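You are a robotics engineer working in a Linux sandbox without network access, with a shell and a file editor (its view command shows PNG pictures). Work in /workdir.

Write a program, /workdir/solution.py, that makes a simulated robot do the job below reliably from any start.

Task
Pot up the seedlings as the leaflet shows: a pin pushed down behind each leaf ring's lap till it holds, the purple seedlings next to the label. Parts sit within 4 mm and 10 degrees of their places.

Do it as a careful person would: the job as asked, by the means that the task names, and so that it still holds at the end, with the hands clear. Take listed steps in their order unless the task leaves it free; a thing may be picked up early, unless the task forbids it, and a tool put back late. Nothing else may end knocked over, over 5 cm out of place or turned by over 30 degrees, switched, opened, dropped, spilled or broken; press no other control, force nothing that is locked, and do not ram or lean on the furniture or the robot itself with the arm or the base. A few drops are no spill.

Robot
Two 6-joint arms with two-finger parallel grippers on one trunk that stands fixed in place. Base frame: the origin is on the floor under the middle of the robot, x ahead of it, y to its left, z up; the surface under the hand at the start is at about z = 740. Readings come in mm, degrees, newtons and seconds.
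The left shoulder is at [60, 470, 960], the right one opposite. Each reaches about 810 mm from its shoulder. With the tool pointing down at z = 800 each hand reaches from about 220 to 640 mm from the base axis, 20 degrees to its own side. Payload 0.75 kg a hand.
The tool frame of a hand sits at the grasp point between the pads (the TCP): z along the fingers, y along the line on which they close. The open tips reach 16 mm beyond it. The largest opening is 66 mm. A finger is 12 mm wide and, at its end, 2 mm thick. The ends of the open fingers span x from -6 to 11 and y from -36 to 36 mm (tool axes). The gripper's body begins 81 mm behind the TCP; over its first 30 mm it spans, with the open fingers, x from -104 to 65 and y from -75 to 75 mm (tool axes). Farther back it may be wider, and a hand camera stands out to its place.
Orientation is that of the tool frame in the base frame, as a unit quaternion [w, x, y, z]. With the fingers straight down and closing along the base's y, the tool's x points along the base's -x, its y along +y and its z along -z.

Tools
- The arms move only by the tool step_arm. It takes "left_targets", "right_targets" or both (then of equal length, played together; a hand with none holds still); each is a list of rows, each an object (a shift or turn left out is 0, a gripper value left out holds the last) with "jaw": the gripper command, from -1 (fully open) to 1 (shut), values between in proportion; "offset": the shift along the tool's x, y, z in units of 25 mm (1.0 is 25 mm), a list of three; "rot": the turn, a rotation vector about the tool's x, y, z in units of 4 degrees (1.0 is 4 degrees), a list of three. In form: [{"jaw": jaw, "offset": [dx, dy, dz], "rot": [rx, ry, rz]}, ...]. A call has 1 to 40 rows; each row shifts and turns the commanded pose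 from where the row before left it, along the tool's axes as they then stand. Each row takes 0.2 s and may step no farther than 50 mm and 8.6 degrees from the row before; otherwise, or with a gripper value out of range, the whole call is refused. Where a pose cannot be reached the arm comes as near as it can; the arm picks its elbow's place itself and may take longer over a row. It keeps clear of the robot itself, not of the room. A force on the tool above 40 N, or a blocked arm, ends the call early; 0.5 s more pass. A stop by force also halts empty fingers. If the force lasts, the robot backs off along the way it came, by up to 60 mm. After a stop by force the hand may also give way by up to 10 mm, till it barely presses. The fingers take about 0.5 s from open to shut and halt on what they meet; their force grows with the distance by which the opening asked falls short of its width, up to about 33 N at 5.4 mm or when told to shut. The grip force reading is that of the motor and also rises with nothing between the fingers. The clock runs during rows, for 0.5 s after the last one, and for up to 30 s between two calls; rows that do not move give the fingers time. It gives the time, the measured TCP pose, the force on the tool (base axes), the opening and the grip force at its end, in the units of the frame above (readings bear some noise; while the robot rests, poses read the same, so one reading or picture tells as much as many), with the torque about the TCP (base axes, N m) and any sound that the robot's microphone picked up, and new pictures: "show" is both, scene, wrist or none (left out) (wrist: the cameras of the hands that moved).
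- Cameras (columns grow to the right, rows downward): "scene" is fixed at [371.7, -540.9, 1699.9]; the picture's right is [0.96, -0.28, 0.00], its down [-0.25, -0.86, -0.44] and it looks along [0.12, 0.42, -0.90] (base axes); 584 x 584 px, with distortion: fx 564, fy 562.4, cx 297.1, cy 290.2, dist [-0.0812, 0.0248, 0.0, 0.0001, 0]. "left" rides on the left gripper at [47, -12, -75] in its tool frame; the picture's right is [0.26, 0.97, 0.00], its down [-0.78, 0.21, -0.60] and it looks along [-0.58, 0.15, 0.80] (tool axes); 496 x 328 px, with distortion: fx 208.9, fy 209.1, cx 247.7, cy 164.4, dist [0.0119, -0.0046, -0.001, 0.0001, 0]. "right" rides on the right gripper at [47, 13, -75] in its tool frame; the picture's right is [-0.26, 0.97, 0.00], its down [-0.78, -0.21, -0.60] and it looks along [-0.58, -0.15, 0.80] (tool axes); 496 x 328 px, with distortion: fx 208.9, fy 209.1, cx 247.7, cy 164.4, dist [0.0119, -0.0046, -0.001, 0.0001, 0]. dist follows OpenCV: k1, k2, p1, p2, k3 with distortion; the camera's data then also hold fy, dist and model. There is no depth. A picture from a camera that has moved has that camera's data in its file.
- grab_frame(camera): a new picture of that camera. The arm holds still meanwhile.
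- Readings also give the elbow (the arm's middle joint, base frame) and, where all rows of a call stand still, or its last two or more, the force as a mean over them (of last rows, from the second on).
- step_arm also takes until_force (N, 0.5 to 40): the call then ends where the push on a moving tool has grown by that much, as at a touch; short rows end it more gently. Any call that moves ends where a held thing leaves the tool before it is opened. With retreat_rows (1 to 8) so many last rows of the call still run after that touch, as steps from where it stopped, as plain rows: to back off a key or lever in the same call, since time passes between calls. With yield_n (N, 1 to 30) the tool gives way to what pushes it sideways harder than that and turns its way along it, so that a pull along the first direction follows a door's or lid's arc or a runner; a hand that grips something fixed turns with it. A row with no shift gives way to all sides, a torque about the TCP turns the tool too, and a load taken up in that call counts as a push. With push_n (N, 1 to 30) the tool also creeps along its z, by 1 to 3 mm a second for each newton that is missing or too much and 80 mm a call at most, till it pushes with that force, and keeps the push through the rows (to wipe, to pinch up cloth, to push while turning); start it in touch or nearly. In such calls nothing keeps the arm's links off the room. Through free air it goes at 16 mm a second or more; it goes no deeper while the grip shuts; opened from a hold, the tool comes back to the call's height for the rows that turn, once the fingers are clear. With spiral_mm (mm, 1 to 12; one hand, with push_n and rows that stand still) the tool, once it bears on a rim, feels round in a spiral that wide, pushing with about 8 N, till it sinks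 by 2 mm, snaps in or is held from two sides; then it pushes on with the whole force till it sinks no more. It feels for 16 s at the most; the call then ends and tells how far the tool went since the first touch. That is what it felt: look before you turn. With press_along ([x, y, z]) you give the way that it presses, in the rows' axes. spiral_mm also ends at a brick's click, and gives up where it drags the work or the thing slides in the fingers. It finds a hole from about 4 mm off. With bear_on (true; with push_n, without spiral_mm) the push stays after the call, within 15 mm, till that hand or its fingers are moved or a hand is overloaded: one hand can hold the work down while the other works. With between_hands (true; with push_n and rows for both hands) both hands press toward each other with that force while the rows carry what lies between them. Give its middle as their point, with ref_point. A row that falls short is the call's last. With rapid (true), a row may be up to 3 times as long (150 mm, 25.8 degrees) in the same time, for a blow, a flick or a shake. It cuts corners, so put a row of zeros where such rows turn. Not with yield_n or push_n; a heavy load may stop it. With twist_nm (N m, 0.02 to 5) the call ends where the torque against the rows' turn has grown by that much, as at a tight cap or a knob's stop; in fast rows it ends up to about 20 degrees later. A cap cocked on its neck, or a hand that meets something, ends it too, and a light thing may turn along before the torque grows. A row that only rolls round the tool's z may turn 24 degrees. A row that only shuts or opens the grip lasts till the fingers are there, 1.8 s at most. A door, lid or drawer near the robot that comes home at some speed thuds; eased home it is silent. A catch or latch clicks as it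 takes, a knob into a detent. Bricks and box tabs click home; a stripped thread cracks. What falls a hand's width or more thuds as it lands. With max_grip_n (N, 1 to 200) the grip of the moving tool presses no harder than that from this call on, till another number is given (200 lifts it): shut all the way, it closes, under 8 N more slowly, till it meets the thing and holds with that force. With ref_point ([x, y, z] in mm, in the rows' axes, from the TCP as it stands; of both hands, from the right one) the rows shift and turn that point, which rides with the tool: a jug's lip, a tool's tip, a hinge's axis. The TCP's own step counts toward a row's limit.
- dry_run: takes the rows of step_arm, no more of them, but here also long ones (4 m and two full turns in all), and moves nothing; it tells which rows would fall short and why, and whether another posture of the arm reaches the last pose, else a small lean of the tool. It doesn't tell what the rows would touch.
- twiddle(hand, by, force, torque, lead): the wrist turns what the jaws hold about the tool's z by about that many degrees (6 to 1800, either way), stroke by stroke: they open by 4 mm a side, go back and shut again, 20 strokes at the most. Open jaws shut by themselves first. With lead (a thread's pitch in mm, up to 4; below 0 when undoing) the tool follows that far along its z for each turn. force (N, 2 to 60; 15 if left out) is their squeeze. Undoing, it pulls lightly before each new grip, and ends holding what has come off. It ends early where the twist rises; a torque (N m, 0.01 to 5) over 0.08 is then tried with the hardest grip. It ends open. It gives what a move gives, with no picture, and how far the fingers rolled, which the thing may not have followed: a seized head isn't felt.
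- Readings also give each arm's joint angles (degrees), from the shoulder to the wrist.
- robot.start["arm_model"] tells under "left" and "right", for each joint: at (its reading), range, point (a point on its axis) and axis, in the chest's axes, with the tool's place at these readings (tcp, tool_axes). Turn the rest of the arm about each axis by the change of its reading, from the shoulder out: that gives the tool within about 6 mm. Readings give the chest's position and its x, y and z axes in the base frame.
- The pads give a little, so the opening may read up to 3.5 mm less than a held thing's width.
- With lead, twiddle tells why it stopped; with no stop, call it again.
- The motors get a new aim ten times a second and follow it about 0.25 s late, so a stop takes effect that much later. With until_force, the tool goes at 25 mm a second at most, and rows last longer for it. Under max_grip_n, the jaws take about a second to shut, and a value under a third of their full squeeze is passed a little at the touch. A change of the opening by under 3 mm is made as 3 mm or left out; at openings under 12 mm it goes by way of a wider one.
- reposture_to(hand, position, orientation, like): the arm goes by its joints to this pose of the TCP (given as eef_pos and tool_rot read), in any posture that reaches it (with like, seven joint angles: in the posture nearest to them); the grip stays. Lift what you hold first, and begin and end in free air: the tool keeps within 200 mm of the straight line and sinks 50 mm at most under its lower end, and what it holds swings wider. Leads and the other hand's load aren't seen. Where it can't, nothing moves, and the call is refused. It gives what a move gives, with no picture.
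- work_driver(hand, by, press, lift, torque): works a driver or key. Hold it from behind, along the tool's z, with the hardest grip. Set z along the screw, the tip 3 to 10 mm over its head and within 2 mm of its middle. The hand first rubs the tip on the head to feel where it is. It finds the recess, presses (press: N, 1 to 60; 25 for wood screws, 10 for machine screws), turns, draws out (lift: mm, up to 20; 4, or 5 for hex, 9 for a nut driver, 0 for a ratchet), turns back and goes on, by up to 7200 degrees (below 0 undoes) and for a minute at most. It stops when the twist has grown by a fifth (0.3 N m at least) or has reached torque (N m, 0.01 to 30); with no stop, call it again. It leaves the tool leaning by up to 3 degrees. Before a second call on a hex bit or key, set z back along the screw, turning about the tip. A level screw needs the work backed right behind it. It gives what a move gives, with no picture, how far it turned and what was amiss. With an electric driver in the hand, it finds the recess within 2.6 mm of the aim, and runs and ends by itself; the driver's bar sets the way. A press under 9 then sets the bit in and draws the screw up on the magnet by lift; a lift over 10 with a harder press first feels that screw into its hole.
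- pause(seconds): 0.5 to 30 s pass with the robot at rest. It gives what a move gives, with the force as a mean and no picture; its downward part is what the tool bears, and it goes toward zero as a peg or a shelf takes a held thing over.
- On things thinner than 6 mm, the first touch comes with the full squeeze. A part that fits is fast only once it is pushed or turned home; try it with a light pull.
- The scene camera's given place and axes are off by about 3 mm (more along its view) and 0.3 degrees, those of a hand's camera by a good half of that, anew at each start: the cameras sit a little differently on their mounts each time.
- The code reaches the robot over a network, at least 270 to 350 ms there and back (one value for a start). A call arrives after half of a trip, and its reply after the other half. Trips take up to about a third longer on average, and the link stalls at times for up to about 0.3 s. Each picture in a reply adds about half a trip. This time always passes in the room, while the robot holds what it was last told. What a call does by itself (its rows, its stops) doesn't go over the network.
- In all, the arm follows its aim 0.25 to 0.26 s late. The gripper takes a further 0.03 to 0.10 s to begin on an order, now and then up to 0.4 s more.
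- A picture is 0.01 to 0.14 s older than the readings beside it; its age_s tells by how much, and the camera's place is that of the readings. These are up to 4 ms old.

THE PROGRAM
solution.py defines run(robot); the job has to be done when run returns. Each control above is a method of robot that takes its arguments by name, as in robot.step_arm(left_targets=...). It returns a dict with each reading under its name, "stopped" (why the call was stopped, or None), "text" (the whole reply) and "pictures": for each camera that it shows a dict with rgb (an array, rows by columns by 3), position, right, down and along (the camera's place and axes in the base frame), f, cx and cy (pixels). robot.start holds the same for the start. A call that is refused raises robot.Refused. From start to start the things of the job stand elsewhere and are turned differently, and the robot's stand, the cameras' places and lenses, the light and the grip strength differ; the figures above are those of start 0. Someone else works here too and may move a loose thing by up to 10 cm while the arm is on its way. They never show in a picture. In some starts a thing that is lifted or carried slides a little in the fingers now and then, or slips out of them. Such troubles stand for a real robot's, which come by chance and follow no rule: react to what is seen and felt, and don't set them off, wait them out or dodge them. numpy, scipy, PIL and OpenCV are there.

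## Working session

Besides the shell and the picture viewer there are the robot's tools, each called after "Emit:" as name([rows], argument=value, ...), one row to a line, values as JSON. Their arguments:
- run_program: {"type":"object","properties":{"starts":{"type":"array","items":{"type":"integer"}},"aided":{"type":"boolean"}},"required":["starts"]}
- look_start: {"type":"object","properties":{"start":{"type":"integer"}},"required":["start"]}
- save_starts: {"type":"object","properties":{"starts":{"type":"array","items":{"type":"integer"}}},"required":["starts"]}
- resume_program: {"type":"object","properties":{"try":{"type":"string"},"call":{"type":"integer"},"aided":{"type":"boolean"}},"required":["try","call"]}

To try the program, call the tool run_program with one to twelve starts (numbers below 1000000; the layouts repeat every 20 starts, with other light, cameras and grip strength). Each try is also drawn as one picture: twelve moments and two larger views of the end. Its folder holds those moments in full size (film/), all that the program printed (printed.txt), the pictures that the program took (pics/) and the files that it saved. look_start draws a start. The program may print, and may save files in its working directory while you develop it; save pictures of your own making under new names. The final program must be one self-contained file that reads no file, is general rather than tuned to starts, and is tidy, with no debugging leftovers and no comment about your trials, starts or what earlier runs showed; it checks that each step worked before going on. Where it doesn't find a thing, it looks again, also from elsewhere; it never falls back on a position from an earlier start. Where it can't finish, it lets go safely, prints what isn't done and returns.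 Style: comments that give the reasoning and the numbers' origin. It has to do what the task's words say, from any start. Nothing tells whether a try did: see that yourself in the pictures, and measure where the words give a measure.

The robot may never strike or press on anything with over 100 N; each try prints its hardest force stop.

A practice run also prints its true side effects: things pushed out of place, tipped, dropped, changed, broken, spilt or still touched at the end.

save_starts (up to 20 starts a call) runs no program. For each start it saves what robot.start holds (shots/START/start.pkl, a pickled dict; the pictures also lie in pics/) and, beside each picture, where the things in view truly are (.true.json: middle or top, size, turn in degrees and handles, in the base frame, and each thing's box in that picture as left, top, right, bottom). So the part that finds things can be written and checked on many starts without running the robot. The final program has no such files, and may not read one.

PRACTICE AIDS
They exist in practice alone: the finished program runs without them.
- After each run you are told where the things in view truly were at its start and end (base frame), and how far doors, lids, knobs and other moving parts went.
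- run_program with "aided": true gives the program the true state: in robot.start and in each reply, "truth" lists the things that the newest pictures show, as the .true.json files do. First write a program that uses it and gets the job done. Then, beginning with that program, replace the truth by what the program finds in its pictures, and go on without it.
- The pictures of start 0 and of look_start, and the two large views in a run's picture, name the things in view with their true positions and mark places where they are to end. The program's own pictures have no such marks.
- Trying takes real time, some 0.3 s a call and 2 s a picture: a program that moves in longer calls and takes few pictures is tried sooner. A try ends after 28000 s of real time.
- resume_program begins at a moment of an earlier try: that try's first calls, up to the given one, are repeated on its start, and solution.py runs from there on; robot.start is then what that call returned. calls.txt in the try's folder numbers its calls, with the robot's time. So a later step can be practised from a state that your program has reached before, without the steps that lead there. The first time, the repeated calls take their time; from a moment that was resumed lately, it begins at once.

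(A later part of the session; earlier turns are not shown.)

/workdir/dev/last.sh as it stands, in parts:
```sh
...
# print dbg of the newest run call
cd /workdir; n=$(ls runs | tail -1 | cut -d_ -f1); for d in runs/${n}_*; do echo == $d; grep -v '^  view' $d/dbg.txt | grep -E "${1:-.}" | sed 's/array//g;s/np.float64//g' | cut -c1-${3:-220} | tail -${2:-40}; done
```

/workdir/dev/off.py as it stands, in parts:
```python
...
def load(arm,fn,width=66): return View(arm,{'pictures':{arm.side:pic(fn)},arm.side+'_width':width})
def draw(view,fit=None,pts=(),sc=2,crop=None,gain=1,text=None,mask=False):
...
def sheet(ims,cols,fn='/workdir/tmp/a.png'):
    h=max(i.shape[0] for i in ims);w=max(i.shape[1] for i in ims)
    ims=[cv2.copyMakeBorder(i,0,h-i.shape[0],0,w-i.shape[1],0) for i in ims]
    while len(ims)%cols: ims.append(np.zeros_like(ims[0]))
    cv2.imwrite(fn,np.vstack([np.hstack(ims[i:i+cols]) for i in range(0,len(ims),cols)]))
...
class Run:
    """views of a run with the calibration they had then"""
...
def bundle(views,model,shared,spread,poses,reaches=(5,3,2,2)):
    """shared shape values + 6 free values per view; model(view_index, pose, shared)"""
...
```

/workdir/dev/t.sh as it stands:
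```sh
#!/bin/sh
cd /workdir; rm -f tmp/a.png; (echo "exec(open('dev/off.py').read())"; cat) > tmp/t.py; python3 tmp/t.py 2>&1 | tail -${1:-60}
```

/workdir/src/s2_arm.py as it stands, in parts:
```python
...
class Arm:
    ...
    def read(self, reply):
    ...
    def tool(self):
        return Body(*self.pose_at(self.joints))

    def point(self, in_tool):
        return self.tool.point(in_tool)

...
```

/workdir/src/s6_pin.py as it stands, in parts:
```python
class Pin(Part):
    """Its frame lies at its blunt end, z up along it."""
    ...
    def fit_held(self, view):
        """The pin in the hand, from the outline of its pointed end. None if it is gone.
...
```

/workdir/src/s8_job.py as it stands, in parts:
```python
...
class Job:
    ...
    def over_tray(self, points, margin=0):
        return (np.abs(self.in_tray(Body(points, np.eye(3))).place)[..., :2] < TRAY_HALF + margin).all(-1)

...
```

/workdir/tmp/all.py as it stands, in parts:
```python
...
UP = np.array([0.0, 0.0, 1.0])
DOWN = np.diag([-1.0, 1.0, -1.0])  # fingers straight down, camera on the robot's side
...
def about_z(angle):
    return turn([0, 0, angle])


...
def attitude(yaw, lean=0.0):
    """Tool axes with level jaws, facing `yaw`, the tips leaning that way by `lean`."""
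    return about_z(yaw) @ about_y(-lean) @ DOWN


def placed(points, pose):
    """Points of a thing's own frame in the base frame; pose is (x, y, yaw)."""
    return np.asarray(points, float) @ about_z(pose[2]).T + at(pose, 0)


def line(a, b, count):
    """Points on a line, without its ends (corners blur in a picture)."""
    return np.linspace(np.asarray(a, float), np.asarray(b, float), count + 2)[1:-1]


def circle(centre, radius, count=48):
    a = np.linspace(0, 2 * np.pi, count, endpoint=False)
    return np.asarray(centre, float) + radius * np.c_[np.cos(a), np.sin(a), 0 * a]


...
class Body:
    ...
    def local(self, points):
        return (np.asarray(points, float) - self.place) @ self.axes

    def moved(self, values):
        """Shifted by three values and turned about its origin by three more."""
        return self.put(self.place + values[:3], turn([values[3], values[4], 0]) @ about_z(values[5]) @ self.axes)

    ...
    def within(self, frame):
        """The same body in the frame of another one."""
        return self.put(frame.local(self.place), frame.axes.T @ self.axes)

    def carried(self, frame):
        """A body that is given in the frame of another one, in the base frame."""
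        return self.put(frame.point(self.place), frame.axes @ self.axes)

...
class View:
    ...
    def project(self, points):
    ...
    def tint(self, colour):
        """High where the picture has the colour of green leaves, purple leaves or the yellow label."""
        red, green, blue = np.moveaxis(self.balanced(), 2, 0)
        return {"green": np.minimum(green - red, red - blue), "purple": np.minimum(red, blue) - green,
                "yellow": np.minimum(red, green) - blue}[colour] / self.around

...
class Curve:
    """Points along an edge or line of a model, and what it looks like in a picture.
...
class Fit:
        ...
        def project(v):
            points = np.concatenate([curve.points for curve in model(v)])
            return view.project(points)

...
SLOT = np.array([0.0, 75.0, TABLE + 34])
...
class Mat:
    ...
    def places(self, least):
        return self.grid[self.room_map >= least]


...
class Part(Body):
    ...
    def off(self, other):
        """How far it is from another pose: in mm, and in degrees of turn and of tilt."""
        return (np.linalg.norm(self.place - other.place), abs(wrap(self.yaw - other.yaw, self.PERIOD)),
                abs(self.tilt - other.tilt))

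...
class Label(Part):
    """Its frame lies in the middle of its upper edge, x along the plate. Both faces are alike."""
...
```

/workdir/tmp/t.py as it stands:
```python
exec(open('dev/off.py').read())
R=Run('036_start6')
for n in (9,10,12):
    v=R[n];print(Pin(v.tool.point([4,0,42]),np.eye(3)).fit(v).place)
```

```bash
cd /workdir && for s in 8 10; do echo == $s; sed 's/array//g;s/np.float64//g' runs/037_start$s/dbg.txt | awk '/## label 0/{f=1} f' | cut -c1-210 | head -52; done
```

```text
== 8
## label 0 t=1287
  view 134 _follow/look_at/see_tray/seat_label t=1299
track_tray (9.0, ([ 430.4,   66. , -180.2]))
  view 135 _follow/look_at/find t=1304
find ('label', None, (([ 593.7, -307.7,  829.7]), 83.4, 0.4), 1)
  view 136 _follow/take/seat_label t=1307
 trim [ 0.7  -0.34 -0.81] -> [ 0.7  -0.34 -0.81] 0.0s
take ('label', 'at', (([ 595. , -305.9,  827.2]), -96.7, 0.0), 'true', ([599.0, -301.0, 789.0], -95.0, 2), 'lean 10', 'w', 55.5)
  view 137 _follow/carry/hover t=1322
carry (([ 2.3,  0.2, -1.7]), ([2.6, 0.7, 0.5]), 'sh 0.82', 'w', 55.5)
track_tray (1.6, ([ 431.2,   66.4, -179.9]))
  view 138 _follow/carry/hover t=1325
carry (([ 2.5,  0.3, -1.9]), ([-0.1,  0.1,  0. ]), 'sh 0.82', 'w', 55.5)
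track_tray (None, ([ 431.2,   66.4, -179.9]))
  view 139 _follow/look_at/see_tray/hover t=1330
track_tray (1.2, ([ 430.6,   65.5, -179.9]))
  view 140 _follow/carry/hover t=1334
carry (([ 2.6,  0.2, -1.8]), ([-0.1, -0.1,  0.2]), 'sh 0.79', 'w', 55.5)
track_tray (1.0, ([ 430.9,   66.2, -179.8]))
  view 141 _follow/carry/hover t=1337
carry (([ 2.5,  0.3, -1.9]), ([-0. ,  0.4,  0. ]), 'sh 0.82', 'w', 55.5)
track_tray (1.6, ([ 432. ,   67.4, -179.8]))
 trim [-0.27  0.08 -1.61] -> [-0.27  0.08 -1.61] 0.0s
  bear z 773.8 load 1.5 [ 1.1  0.1 28.8] lag 1.7 F 4.0 w 55.6
  bear z 773.7 load 3.5 [ 0.9 -0.  28.7] lag 3.1 F 6.3 w 55.5
  bear z 768.1 load 5.2 [-0.2 -1.6 23.1] lag 2.3 F 7.4 w 56.2
  bear z 764.7 load 4.3 [ 0.2 -1.2 19.7] lag 2.2 F 6.5 w 55.8
  bear z 763.2 load 4.1 [ 0.3  0.3 18.2] lag 3.8 F 7.8 w 55.9
  bear z 755.6 load 6.0 [-1.  -1.6 10.6] lag 3.7 F 9.9 w 56.0
  bear z 744.6 load 6.0 [-2.6 -2.9 -0.4] lag 0.9 F 2.4 w 54.0
 STOP right stopped in row 1 (right hand): the held thing left the tool; the commanded pose is now the [430.39  -9.59 816.52] 36.0 0.0
 SOUND  [[1.0, 0.0, 0.0], [0.0, 1.0, 0.0], [0.0, 0.0, 1.0]] heard: thud stopped in row 1 (right hand): the held thing left the 
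  bear z 739.5 load 2.5 [-1.3 -1.2 -5.5] lag 0.7 F 0.1 w 12.0
press (np.True_, False, ([-1.1, -1. , -4.5]))
  view 142 _follow/let_go/seat_label t=1358
  view 143 _follow/look_at/check t=1368
track_tray (2.9, ([ 429.9,   66.1, -180. ]))
  view 144 _follow/look_at/check t=1375
track_tray (1.3, ([ 431. ,   66.5, -179.9]))
check TROUBLE the label is not seen in its place
FAILED label 0 the label is not seen in its place
== 10
## label 0 t=1329
  view 155 _follow/look_at/see_tray/seat_label t=1341
track_tray (14.1, ([ 341.5,   19.9, -180.2]))
  view 156 _follow/look_at/find t=1345
find ('label', None, (([ 492.5, -280.5,  830.3]), 96.4, 0.3), 1)
  view 157 _follow/take/seat_label t=1349
 trim [-0.35  1.03 -0.76] -> [-0.35  1.03 -0.76] 0.0s
take ('label', 'at', (([ 493.6, -278. ,  829.6]), -83.7, 0.0), 'true', ([493.0, -274.0, 789.0], -83.0, 2), 'lean 0', 'w', 55.7)
  view 158 _follow/carry/hover t=1363
carry (([ 4.3, -0.1, -1.9]), ([ 1.8, -1.1,  0.3]), 'sh 0.71', 'w', 55.7)
track_tray (2.4, ([ 342.6,   21.2, -179.9]))
  view 159 _follow/carry/hover t=1365
carry (([ 4.4, -0.5, -1.8]), ([-0.3, -0.5, -0.6]), 'sh 0.71', 'w', 55.7)
track_tray (1.1, ([ 341.8,   21.1, -179.8]))
 trim [-0.3  -0.04  0.45] -> [-0.3  -0.04  0.45] 0.0s
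  bear z 769.1 load 1.5 [-0.4  0.  24.1] lag 1.3 F 4.2 w 55.7
  bear z 762.7 load 3.0 [-1.7 -3.7 17.7] lag 0.7 F 1.6 w 55.7
  bear z 758.5 load 2.3 [-1.9 -2.5 13.5] lag -0.4 F 2.3 w 55.7
  bear z 756.1 load 1.5 [-0.8 -0.9 11.1] lag 0.9 F 3.3 w 55.7
  bear z 755.2 load 2.5 [-0.9 -0.8 10.2] lag 2.5 F 6.3 w 55.7
  bear z 754.0 load 4.5 [-1.   0.6  9. ] lag 4.3 F 10.2 w 56.0
  bear z 747.6 load 6.6 [-2.1 -2.2  2.6] lag 3.7 F 9.8 w 56.0
  bear z 744.0 load 5.9 [-1.4 -0.8 -1. ] lag 4.1 F 10.2 w 55.7
  bear z 739.9 load 6.4 [-2.  -0.3 -5.1] lag 5.0 F 10.7 w 56.0
press (np.True_, False, ([-1.8,  0.1, -4.1]))
  view 160 _follow/let_go/seat_label t=1385
check ('label', 0, (([  0.7,  75.2, 835.3]), -179.7, 1.4), 'true', ([341.0, -50.0, 795.0], 1.0, 1), 'tray', [([339.0, 24.0, 757.0], -179.0)])
CHECKPOINT label t=1384.9
  view 161 _follow/look_at/see_tray/inspect t=1396
track_tray (11.7, ([ 339.3,   29.8, -178.7]))
  view 162 _follow/look_at/check t=1399
track_tray (None, ([ 339.3,   29.8, -178.7]))
check ('seedling', 0, (([ 68.3,  25.3, 794.5]), -1.1, 0.3), 'true', ([271.0, -2.0, 795.0], -180.0, 0), 'tray', [([339.0, 24.0, 757.0], -179.0)])
  view 163 _follow/look_at/check t=1402
track_tray (None, ([ 339.3,   29.8, -178.7]))
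check ('seedling', 1, (([ -1.9,  26.9, 794.5]), -0.3, 0.3), 'true', ([341.0, -3.0, 795.0], -179.0, 0), 'tray', [([339.0, 24.0, 757.0], -179.0)])
  view 164 _follow/look_at/check t=1406
track_tray (1.6, ([ 339.8,   31. , -178.8]))
check ('seedling', 2, (([-72.2,  27.7, 794. ]), -0.8, 0.3), 'true', ([412.0, -2.0, 795.0], -179.0, 0), 'tray', [([339.0, 24.0, 757.0], -179.0)])
  view 165 _follow/look_at/check t=1410
track_tray (None, ([ 339.8,   31. , -178.8]))
check ('seedling', 3, (([ 69.7, -41.6, 796.3]), -0.3, 0.4), 'true', ([269.0, 66.0, 795.0], -179.0, 0), 'tray', [([339.0, 24.0, 757.0], -179.0)])
  view 166 _follow/look_at/check t=1413
track_tray (None, ([ 339.8,   31. , -178.8]))
check ('seedling', 4, (([  0.8, -44.2, 796. ]), -0.2, 0.2), 'true', ([339.0, 69.0, 795.0], -179.0, 0), 'tray', [([339.0, 24.0, 757.0], -179.0)])
  view 167 _follow/look_at/check t=1417
track_tray (1.1, ([ 339. ,   31.1, -178.9]))
check ('seedling', 5, (([-71.8, -42.7, 794.3]), -0.4, 0.5), 'true', ([410.0, 68.0, 795.0], -179.0, 0), 'tray', [([339.0, 24.0, 757.0], -179.0)])
```

```bash
cd /workdir && dev/t.sh <<'E'
ims=[]
for name,ns,tray in (('037_start8',(137,140,141),(431,66.2,-179.9)),('037_start10',(158,159,160),(341.8,21.1,-179.8))):
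    R=Run(name)
    for n in ns:
        v=R[n];s=placed(SLOT,tray);u=v.project(s).astype(int);c=(u[0]-75,u[1]-65,u[0]+75,u[1]+85)
        ims.append(draw(v,None,[s],3,c,gain=1.5,text=name+' %d'%n))
sheet(ims,3)
E
```

```text
Traceback (most recent call last):
  File "/workdir/tmp/t.py", line 7, in <module>
    ims.append(draw(v,None,[s],3,c,gain=1.5,text=name+' %d'%n))
               ~~~~^^^^^^^^^^^^^^^^^^^^^^^^^^^^^^^^^^^^^^^^^^^
  File "<string>", line 27, in draw
cv2.error: OpenCV(4.12.0) :-1: error: (-5:Bad argument) in function 'putText'
> Overload resolution failed:
>  - Layout of the output array img is incompatible with cv::Mat
>  - Expected Ptr<cv::UMat> for argument 'img'
```

View /workdir/tmp/a.png

```text
The path /workdir/tmp/a.png does not exist. Please provide a valid path.
```

```bash
cd /workdir && dev/t.sh <<'E'
ims=[]
for name,ns,tray in (('037_start8',(137,140,141),(431,66.2,-179.9)),('037_start10',(158,159,160),(341.8,21.1,-179.8))):
    R=Run(name)
    for n in ns:
        v=R[n];s=placed(SLOT,tray);u=v.project(s).astype(int);print(u,v.tool.local(s))
        ims.append(draw(v,None,[s],1,None,gain=1.5,text=name+' %d'%n))
sheet(ims,3)
E
```

```text
[239  51] [ 20.15  -1.44 118.41]
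[237  44] [ 25.5   -1.81 117.96]
[241  54] [21.88  1.17 89.39]
[248  76] [  2.1   -1.25 120.33]
[252  78] [ 7.14  2.79 90.58]
[249  89] [ 2.42 -0.71 81.03]
```

View /workdir/tmp/a.png

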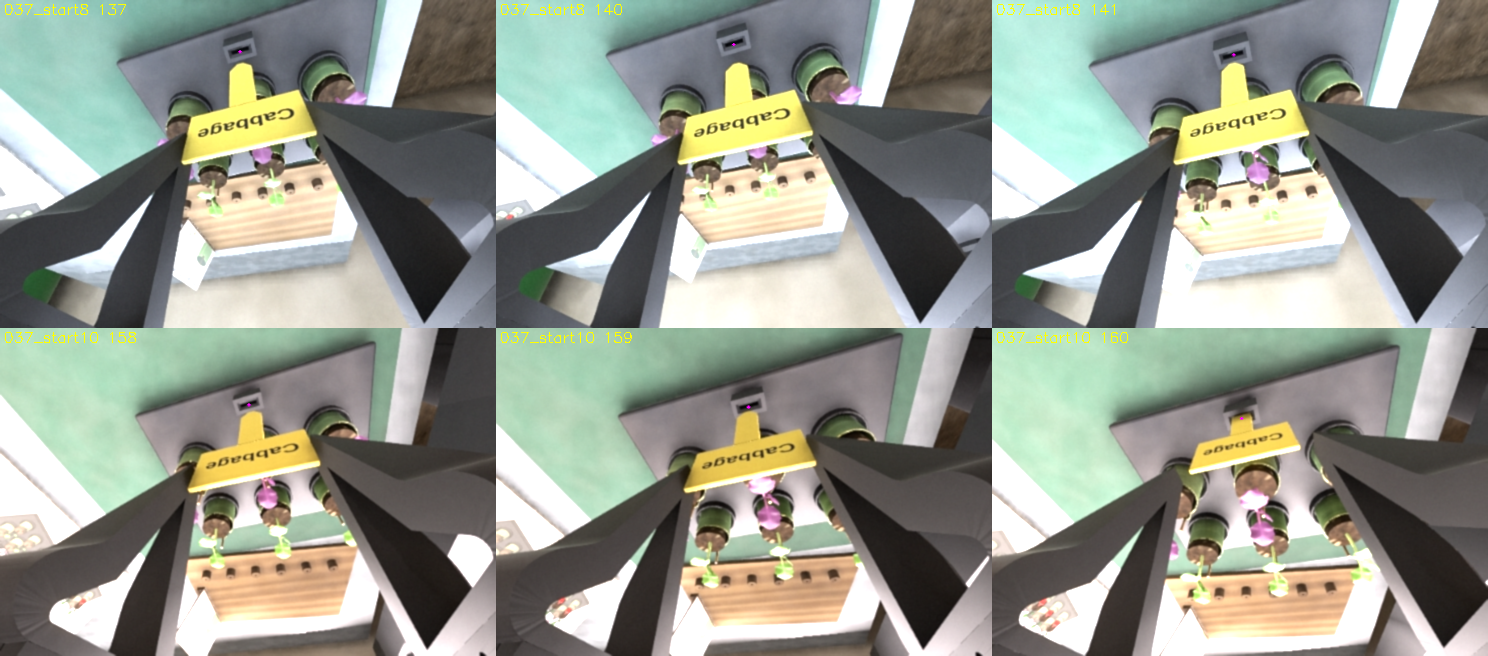

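```bash
cd /workdir && dev/t.sh <<'E'
ims=[];ims2=[]
for name,ns,tray in (('037_start8',(137,141),(431,66.2,-179.9)),('037_start10',(158,159),(341.8,21.1,-179.8))):
    R=Run(name)
    for n in ns:
        v=R[n];s=placed(SLOT,tray);u=v.project(s).astype(int);c=(u[0]-27,u[1]-25,u[0]+27,u[1]+45)
        yaw=tray[2]
        # held label
        seat=Label(placed(SLOT+62*UP,tray),about_z(yaw+180))
        best=None
        for lean in (0,10,14,18):
            g=Label(Label.IN_HAND,attitude(90,lean).T).carried(v.tool).fit_held(v)
            if g and (best is None or g.match.hit.sum()>best.match.hit.sum()): best=g
        print(best.within(v.tool).place,best.tilt,best.foot,best.match.scatter,best.match.share)
        P=[placed(SLOT+[x,y,0],tray) for x in (-8,8) for y in (-3,3)]+[placed(SLOT+[x,y,0],tray) for x in (-12,12) for y in (-7,7)]
        ims.append(draw(v,best.match,[np.array(P),best.point([[x,-1.2,z] for x,z in ((0,-82),(-6.7,-76),(6.7,-76),(-6.7,-70),(6.7,-70))])],7,c,gain=1.6,text=name+' %d'%n))
        G=np.stack(np.meshgrid(np.arange(-18,18,.1),np.arange(-13,13,.1)),-1);G=np.dstack([G,0*G[...,0]])
        px=v.project(placed(G+SLOT,tray)).astype(np.float32);im=np.clip(cv2.remap(v.rgb[...,::-1].copy(),px,None,cv2.INTER_CUBIC)*2,0,255).astype(np.uint8)
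        for x in range(0,360,20):
            for y in range(10,260,20): im[y,x]=(0,255,255)
        cv2.circle(im,(180,130),2,(255,0,255),-1);ims2.append(im)
sheet(ims+ims2,4)
E
```

```text
[ 2.55  0.   -2.08] 2.4986525122018604 [430.08 -14.37 813.83] [0.79 0.83 0.91 0.85 1.16 0.85] 0.8372093023255814
[ 3.24 -0.32 -2.83] 1.0112763262366413 [432.46  -8.   786.08] [0.79 0.97 0.98 0.87 0.97 0.95] 0.8604651162790697
[ 5.58 -0.17 -1.45] 1.3523924044465179 [339.79 -55.73 813.81] [1.04 0.74 1.17 0.69 1.47 0.78] 0.7857142857142857
[ 4.42 -0.42 -1.77] 0.503538260430282 [343.24 -53.24 784.43] [0.96 0.78 1.12 0.75 1.27 0.81] 0.7380952380952381
```

View /workdir/tmp/a.png

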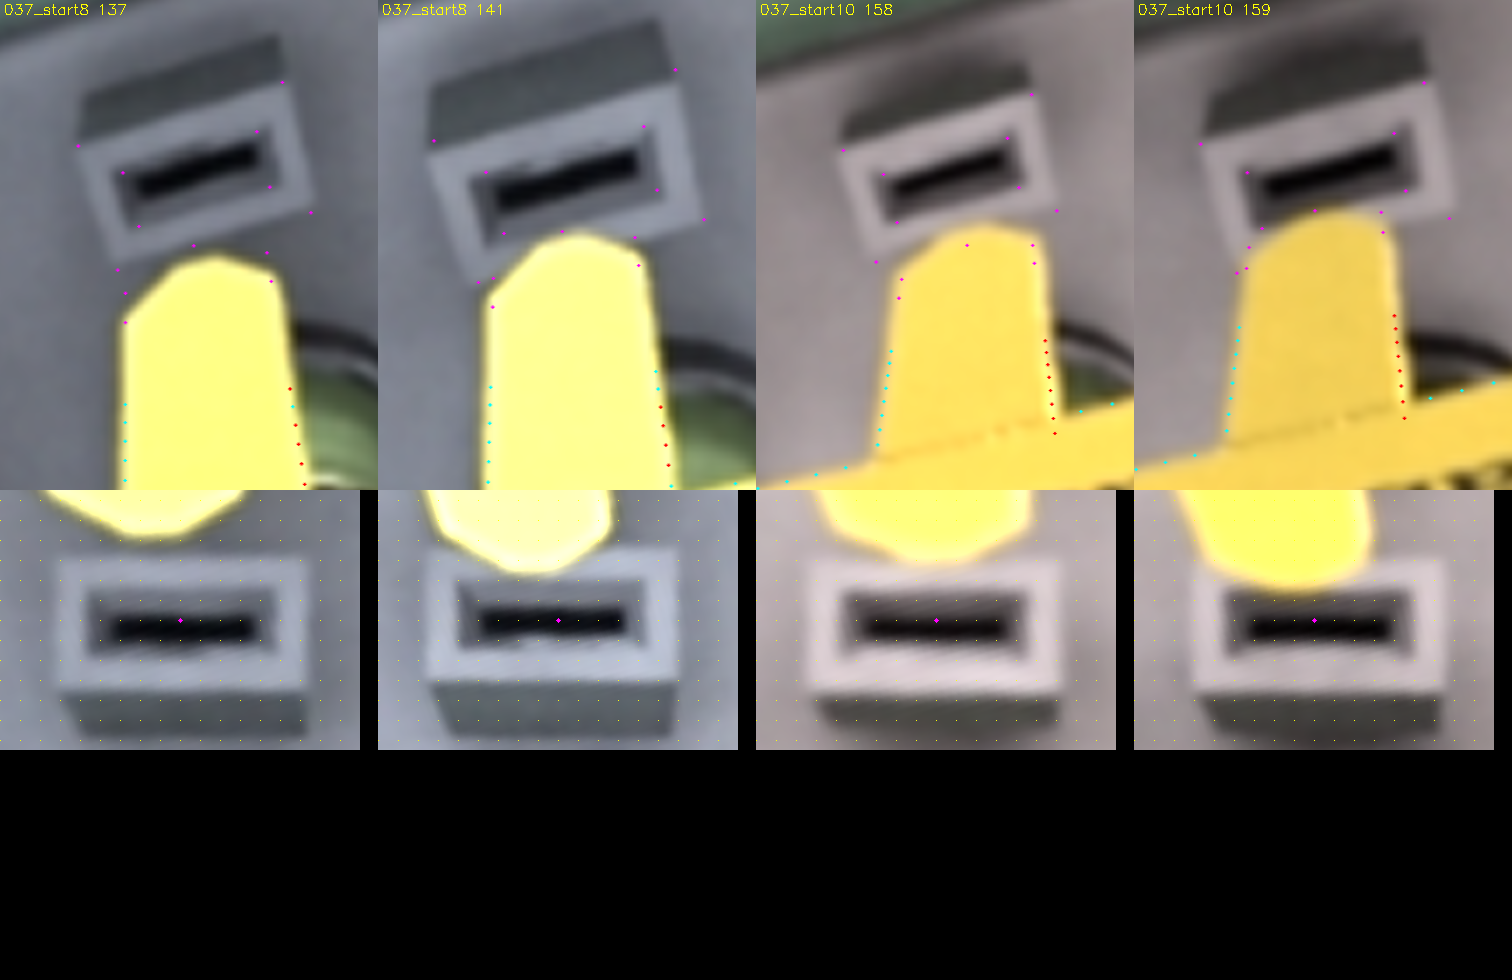

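```bash
cd /workdir && grep -l "take ('label'" runs/*/dbg.txt; dev/t.sh <<'E'
V=[];G=[]
for name,ns in (('037_start8',(137,138,139,140,141)),('037_start10',(158,159))):
    R=Run(name)
    for n in ns:
        v=R[n];best=None
        for lean in (0,10,14,18):
            g=Label(Label.IN_HAND,attitude(90,lean).T).carried(v.tool).fit_held(v)
            if g and (best is None or g.match.hit.sum()>best.match.hit.sum()): best=g
        v.t=v.tint('yellow');V.append(v);G.append(best)
def model(i,pose,sh):
    w,zt,wt,zp,th=sh;H=[[wt,0,-82],[w,0,zt],[w,0,zp],[27.7,0,zp],[27.7,0,0]];O=np.array(H+[[-x,0,z] for x,_,z in H[::-1]]+H[:1])
    v=V[i];g=G[i];eye=g.local(v.eye);C=[]
    for a,b in zip(O,O[1:]):
        far=np.cross([0,1,0],b-a)@(eye-a)>0
        C.append(Curve(g.moved(pose).point(line(a,b,8 if np.linalg.norm(b-a)>12 else 4)+[0,np.sign(eye[1])*(-th if far else th),0]),v.t,'fall' if eye[1]<0 else 'rise',8))
    return C
x,P,sd,med=bundle(V,model,[6.7,-76,2.3,-31,1.2],[1,3,2,2,.5],np.zeros((len(V),6)),(6,4,3,2,2,2))
print(x,sd,med)
for i,v in enumerate(V):
    g=G[i].moved(P[i]);print(v.n,v.tool.local(g.foot),v.tool.local(G[i].foot),g.within(v.tool).place)
ims=[]
for i in (0,4,5,6):
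    v=V[i];u=v.project(G[i].foot).astype(int);ims.append(draw(v,None,[np.concatenate([c.points for c in model(i,P[i],x)])],4,(u[0]-75,u[1]-15,u[0]+85,u[1]+105),gain=1.2))
sheet(ims,2)
E
```

```text
runs/033_start0/dbg.txt
runs/037_start10/dbg.txt
runs/037_start8/dbg.txt
[  7.18 -74.06   1.98 -31.67   1.17] [0.07 0.74 0.5  0.68 0.37] 0.12482305123523742
137 [17.93 -0.49 78.22] [19.24 -0.38 78.2 ] [ 2.86  0.09 -2.38]
138 [17.86 -0.5  78.23] [19.19 -0.76 78.35] [ 2.9   0.11 -2.39]
139 [18.18 -0.46 78.24] [19.21 -0.21 78.24] [ 2.72  0.21 -2.28]
140 [17.92 -0.45 78.35] [18.61 -0.24 77.62] [ 2.79  0.04 -2.24]
141 [17.89 -0.53 78.25] [18.67 -0.08 77.7 ] [ 2.9   0.14 -2.36]
158 [ 5.85  1.48 79.81] [ 4.08  1.12 80.53] [ 4.52 -0.05 -2.16]
159 [ 5.67  1.51 80.49] [ 6.2   1.44 80.19] [ 4.22 -0.22 -1.48]
```

View /workdir/tmp/a.png

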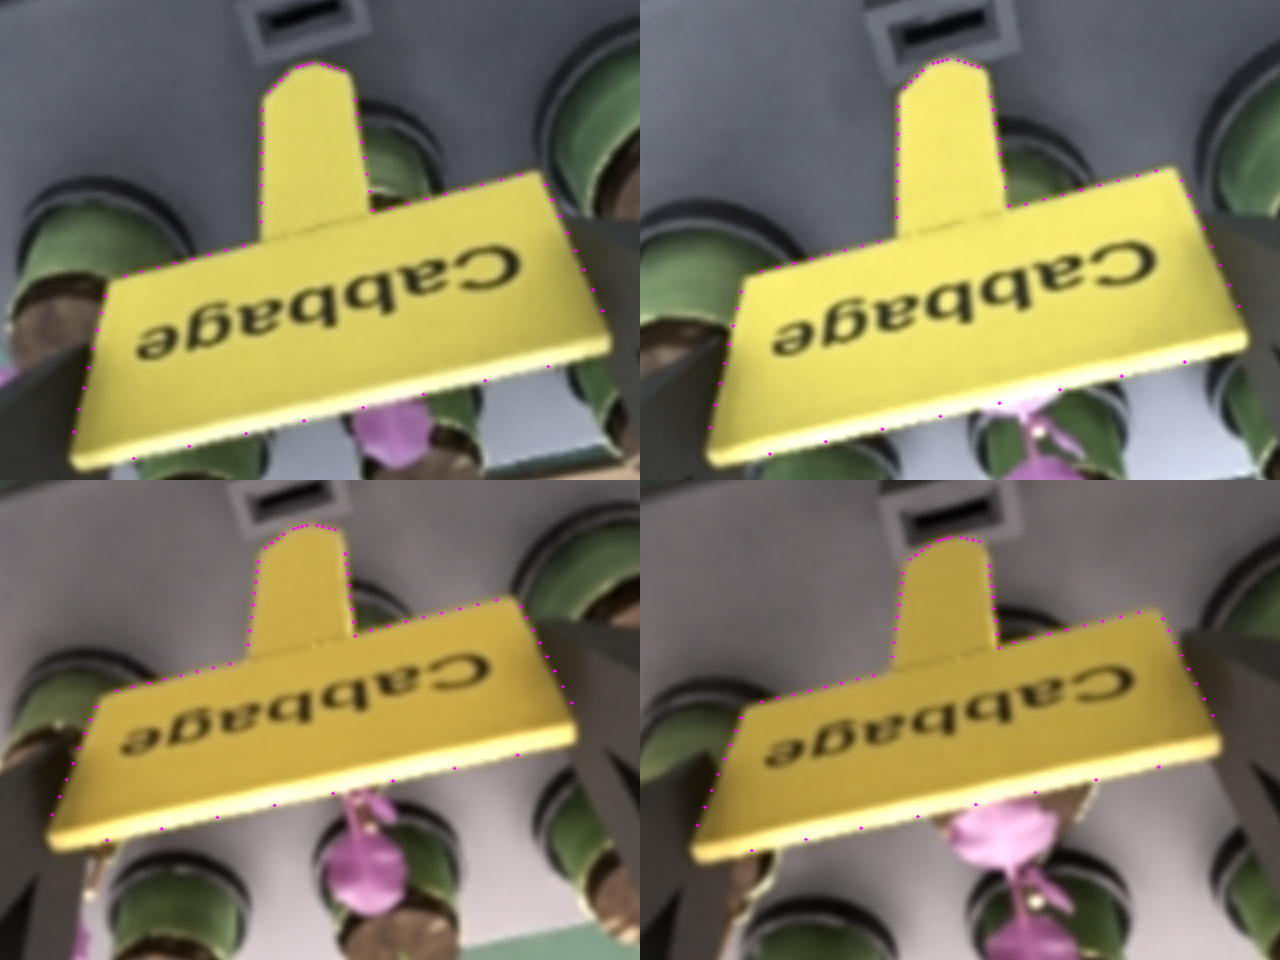

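```bash
cd /workdir && grep -E '^  view|^carry|^see_ring|^## |FAILED' runs/037_start7/dbg.txt | sed 's/array//g;s/np.float64//g' | awk '/## pin 0/{f=1} /## ring 5 t=8/{f=0} f' | grep -E -A1 'carry/seat_pin' | grep -v '^--' | paste - - | cut -c1-150; dev/t.sh <<'E'
R=Run('037_start7')
N=[n for n,l in enumerate(R.log) if 'carry/seat_pin' in l['tag']]
print(N)
ims=[]
for n in N[:2]+N[-3:]+[N[-2]+1,N[-2]+2,N[3]]:
    v=R[n];p=Pin([4.5,.6,8.8],DOWN.T).carried(v.tool);f=p.fit_held(v)
    u=v.project(p.foot).astype(int);c=(u[0]-45,u[1]-45,u[0]+45,u[1]+45)
    ims.append(draw(v,f and f.match,[],4,c,gain=1.3,text='%d %s'%(n,f and round(f.match.share,2))))
sheet(ims,4)
E
```

```text
  view 58 _follow/carry/seat_pin t=455	carry (([4.3, 0.6, 6.4]), ([0.9, 5.5, 0.2]), 'sh 0.97', 'w', 1.3)
  view 61 _follow/carry/seat_pin t=466	carry (([4.3, 0.6, 6.4]), ([ 0.1,  0.8, -0.1]), 'sh 1.00', 'w', 1.3)
  view 66 _follow/carry/seat_pin t=518	carry (([3.9, 0.6, 7.9]), ([0.7, 5.2, 0.3]), 'sh 1.00', 'w', 1.3)
  view 71 _follow/carry/seat_pin t=568	  view 72 _follow/carry/seat_pin t=571
carry (([3.1, 0.1, 7.8]), ([0.3, 0.3, 0.1]), '', 'w', 1.3)	  view 77 _follow/carry/seat_pin t=619
carry (([3.4, 1.6, 6.6]), ([-0.9,  1.6, -0.1]), 'sh 0.84', 'w', 1.3)	  view 82 _follow/carry/seat_pin t=670
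carry (([4.8, 0.8, 8.2]), ([-0.3,  3.7,  0.2]), 'sh 1.00', 'w', 1.3)	  view 87 _follow/carry/seat_pin t=728
carry (([4.5, 0.6, 8.8]), ([0.2, 3.6, 0.2]), 'sh 1.00', 'w', 1.3)	  view 90 _follow/carry/seat_pin t=738
carry (([4.5, 2. , 8.8]), ([-2.5, -8.4,  0.3]), 'sh 0.75', 'w', 1.3)	  view 93 _follow/carry/seat_pin t=770
carry (([4.5, 0.5, 8.8]), ([ 3.6, 11. ,  0.3]), 'sh 1.00', 'w', 1.3)	
[58, 61, 66, 71, 72, 77, 82, 87, 90, 93]
```

View /workdir/tmp/a.png

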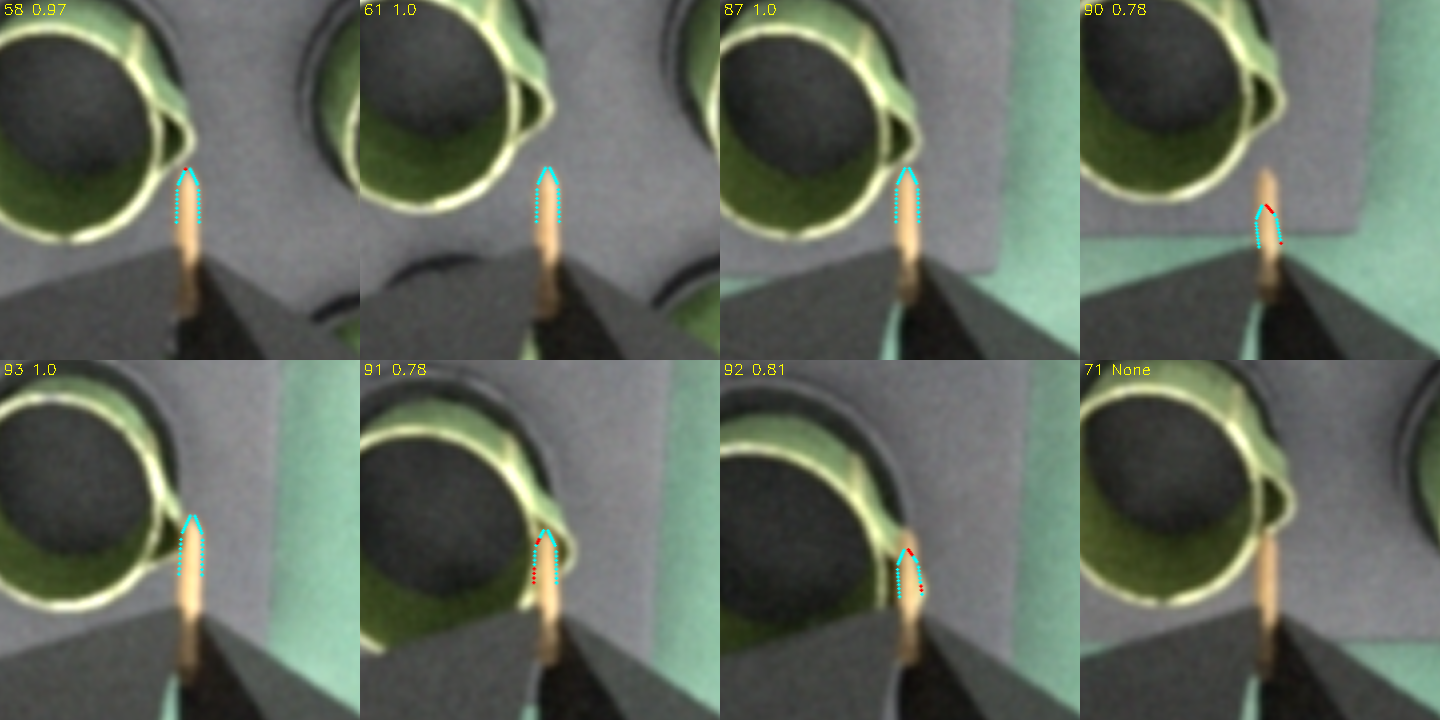

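```bash
cd /workdir && cat > dev/state.py <<'E'
exec(open('dev/off.py').read())
def _unpack(o):
    if isinstance(o,tuple) and len(o)==3 and isinstance(o[0],str) and o[0]=='OBJ':
        x=object.__new__(globals()[o[1]]);vars(x).update({k:_unpack(v) for k,v in o[2].items()});return x
    if isinstance(o,dict): return {k:_unpack(v) for k,v in o.items()}
    if isinstance(o,list): return [_unpack(v) for v in o]
    return o
def state(fn): return _unpack(pickle.load(open(fn,'rb'))[0])
E
dev/t.sh <<'E'
exec(open('dev/state.py').read())
ims=[]
for f in sorted(glob.glob('runs/03[47]_*/tray.state')):
    j=state(f);m=j.mat
    spots=m.places(25);sp=spots[~j.over_tray(spots,45)]
    far=np.maximum(*(np.linalg.norm((sp - arm.shoulder)[:, :2], axis=1) for arm in (j.left, j.right))) if len(sp) else None
    print(f,j.tray,len(sp),None if far is None else (sp[far.argmin()],far.min()),m.places(1).min(0),m.places(1).max(0))
    im=np.zeros(m.room_map.shape+(3,),np.uint8);im[m.room_map>0]=(0,90,0);im[m.room_map>25]=(0,140,0);im[j.over_tray(m.grid)]=(120,120,120);im[(m.room_map>25)&~j.over_tray(m.grid,45)]=(0,255,255)
    ims.append(cv2.putText(np.ascontiguousarray(im[::-1,::-1]),f[5:17],(3,14),0,.45,(255,255,255)))
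sheet(ims,5)
im=cv2.imread('runs/037_start9/film.png');print(im.shape)
E
ls runs/037_start9/film | head -20
```

```text
runs/034_start1/tray.state [ 385.71   71.82 -179.3 ] 3881 (array([278.42, -65.73, 740.  ]), np.float64(578.5436375519977)) [ 251.42 -149.73  740.  ] [629.42 228.27 740.  ]
runs/034_start2/tray.state [ 387.55   69.53 -178.42] 3939 (array([273.75, -71.32, 740.  ]), np.float64(582.0287199764717)) [ 249.75 -143.32  740.  ] [630.75 234.68 740.  ]
runs/034_start3/tray.state [ 378.63   65.6  -179.37] 4355 (array([272.04, -72.81, 740.  ]), np.float64(582.8708411583225)) [ 248.04 -186.81  740.  ] [629.04 191.19 740.  ]
runs/034_start4/tray.state [ 387.89   69.07 -178.23] 2953 (array([270.65, -72.14, 740.  ]), np.float64(581.5731957003826)) [ 246.65 -144.14  740.  ] [630.65 233.86 740.  ]
runs/034_start5/tray.state [ 430.76  109.12 -179.17] 3665 (array([328.31, -30.31, 740.  ]), np.float64(567.6662189253216)) [301.31 -99.31 740.  ] [682.31 278.69 740.  ]
runs/034_start6/tray.state [ 478.49  119.12 -178.06] 3425 (array([372.42, -21.02, 740.  ]), np.float64(582.1520075931932)) [345.42 -90.02 740.  ] [729.42 278.98 740.  ]
runs/037_start10/tray.state [ 340.16   29.79 -178.77] 3725 (array([ 225.44, -108.33,  740.  ]), np.float64(601.6236093655485)) [ 198.44 -201.33  740.  ] [582.44 188.67 740.  ]
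runs/037_start7/tray.state [ 424.58  108.12 -179.4 ] 4132 (array([588.03,  11.92, 740.  ]), np.float64(714.9600844830545)) [297.03 -45.08 740.  ] [681.03 332.92 740.  ]
runs/037_start8/tray.state [ 425.91   69.97 -179.04] 5414 (array([324.76, -69.25, 740.  ]), np.float64(600.6939615446541)) [ 300.76 -201.25  740.  ] [681.76 188.75 740.  ]
runs/037_start9/tray.state [ 380.15   65.08 -178.83] 4106 (array([543.15,  -1.02, 740.  ]), np.float64(674.6810312682052)) [252.15 -97.02 740.  ] [630.15 283.98 740.  ]
(1000, 1280, 3)
00_0s.png
01_31s.png
02_67s.png
03_103s.png
04_137s.png
05_180s.png
06_244s.png
07_308s.png
08_383s.png
09_477s.png
10_592s.png
11_716s.png
```

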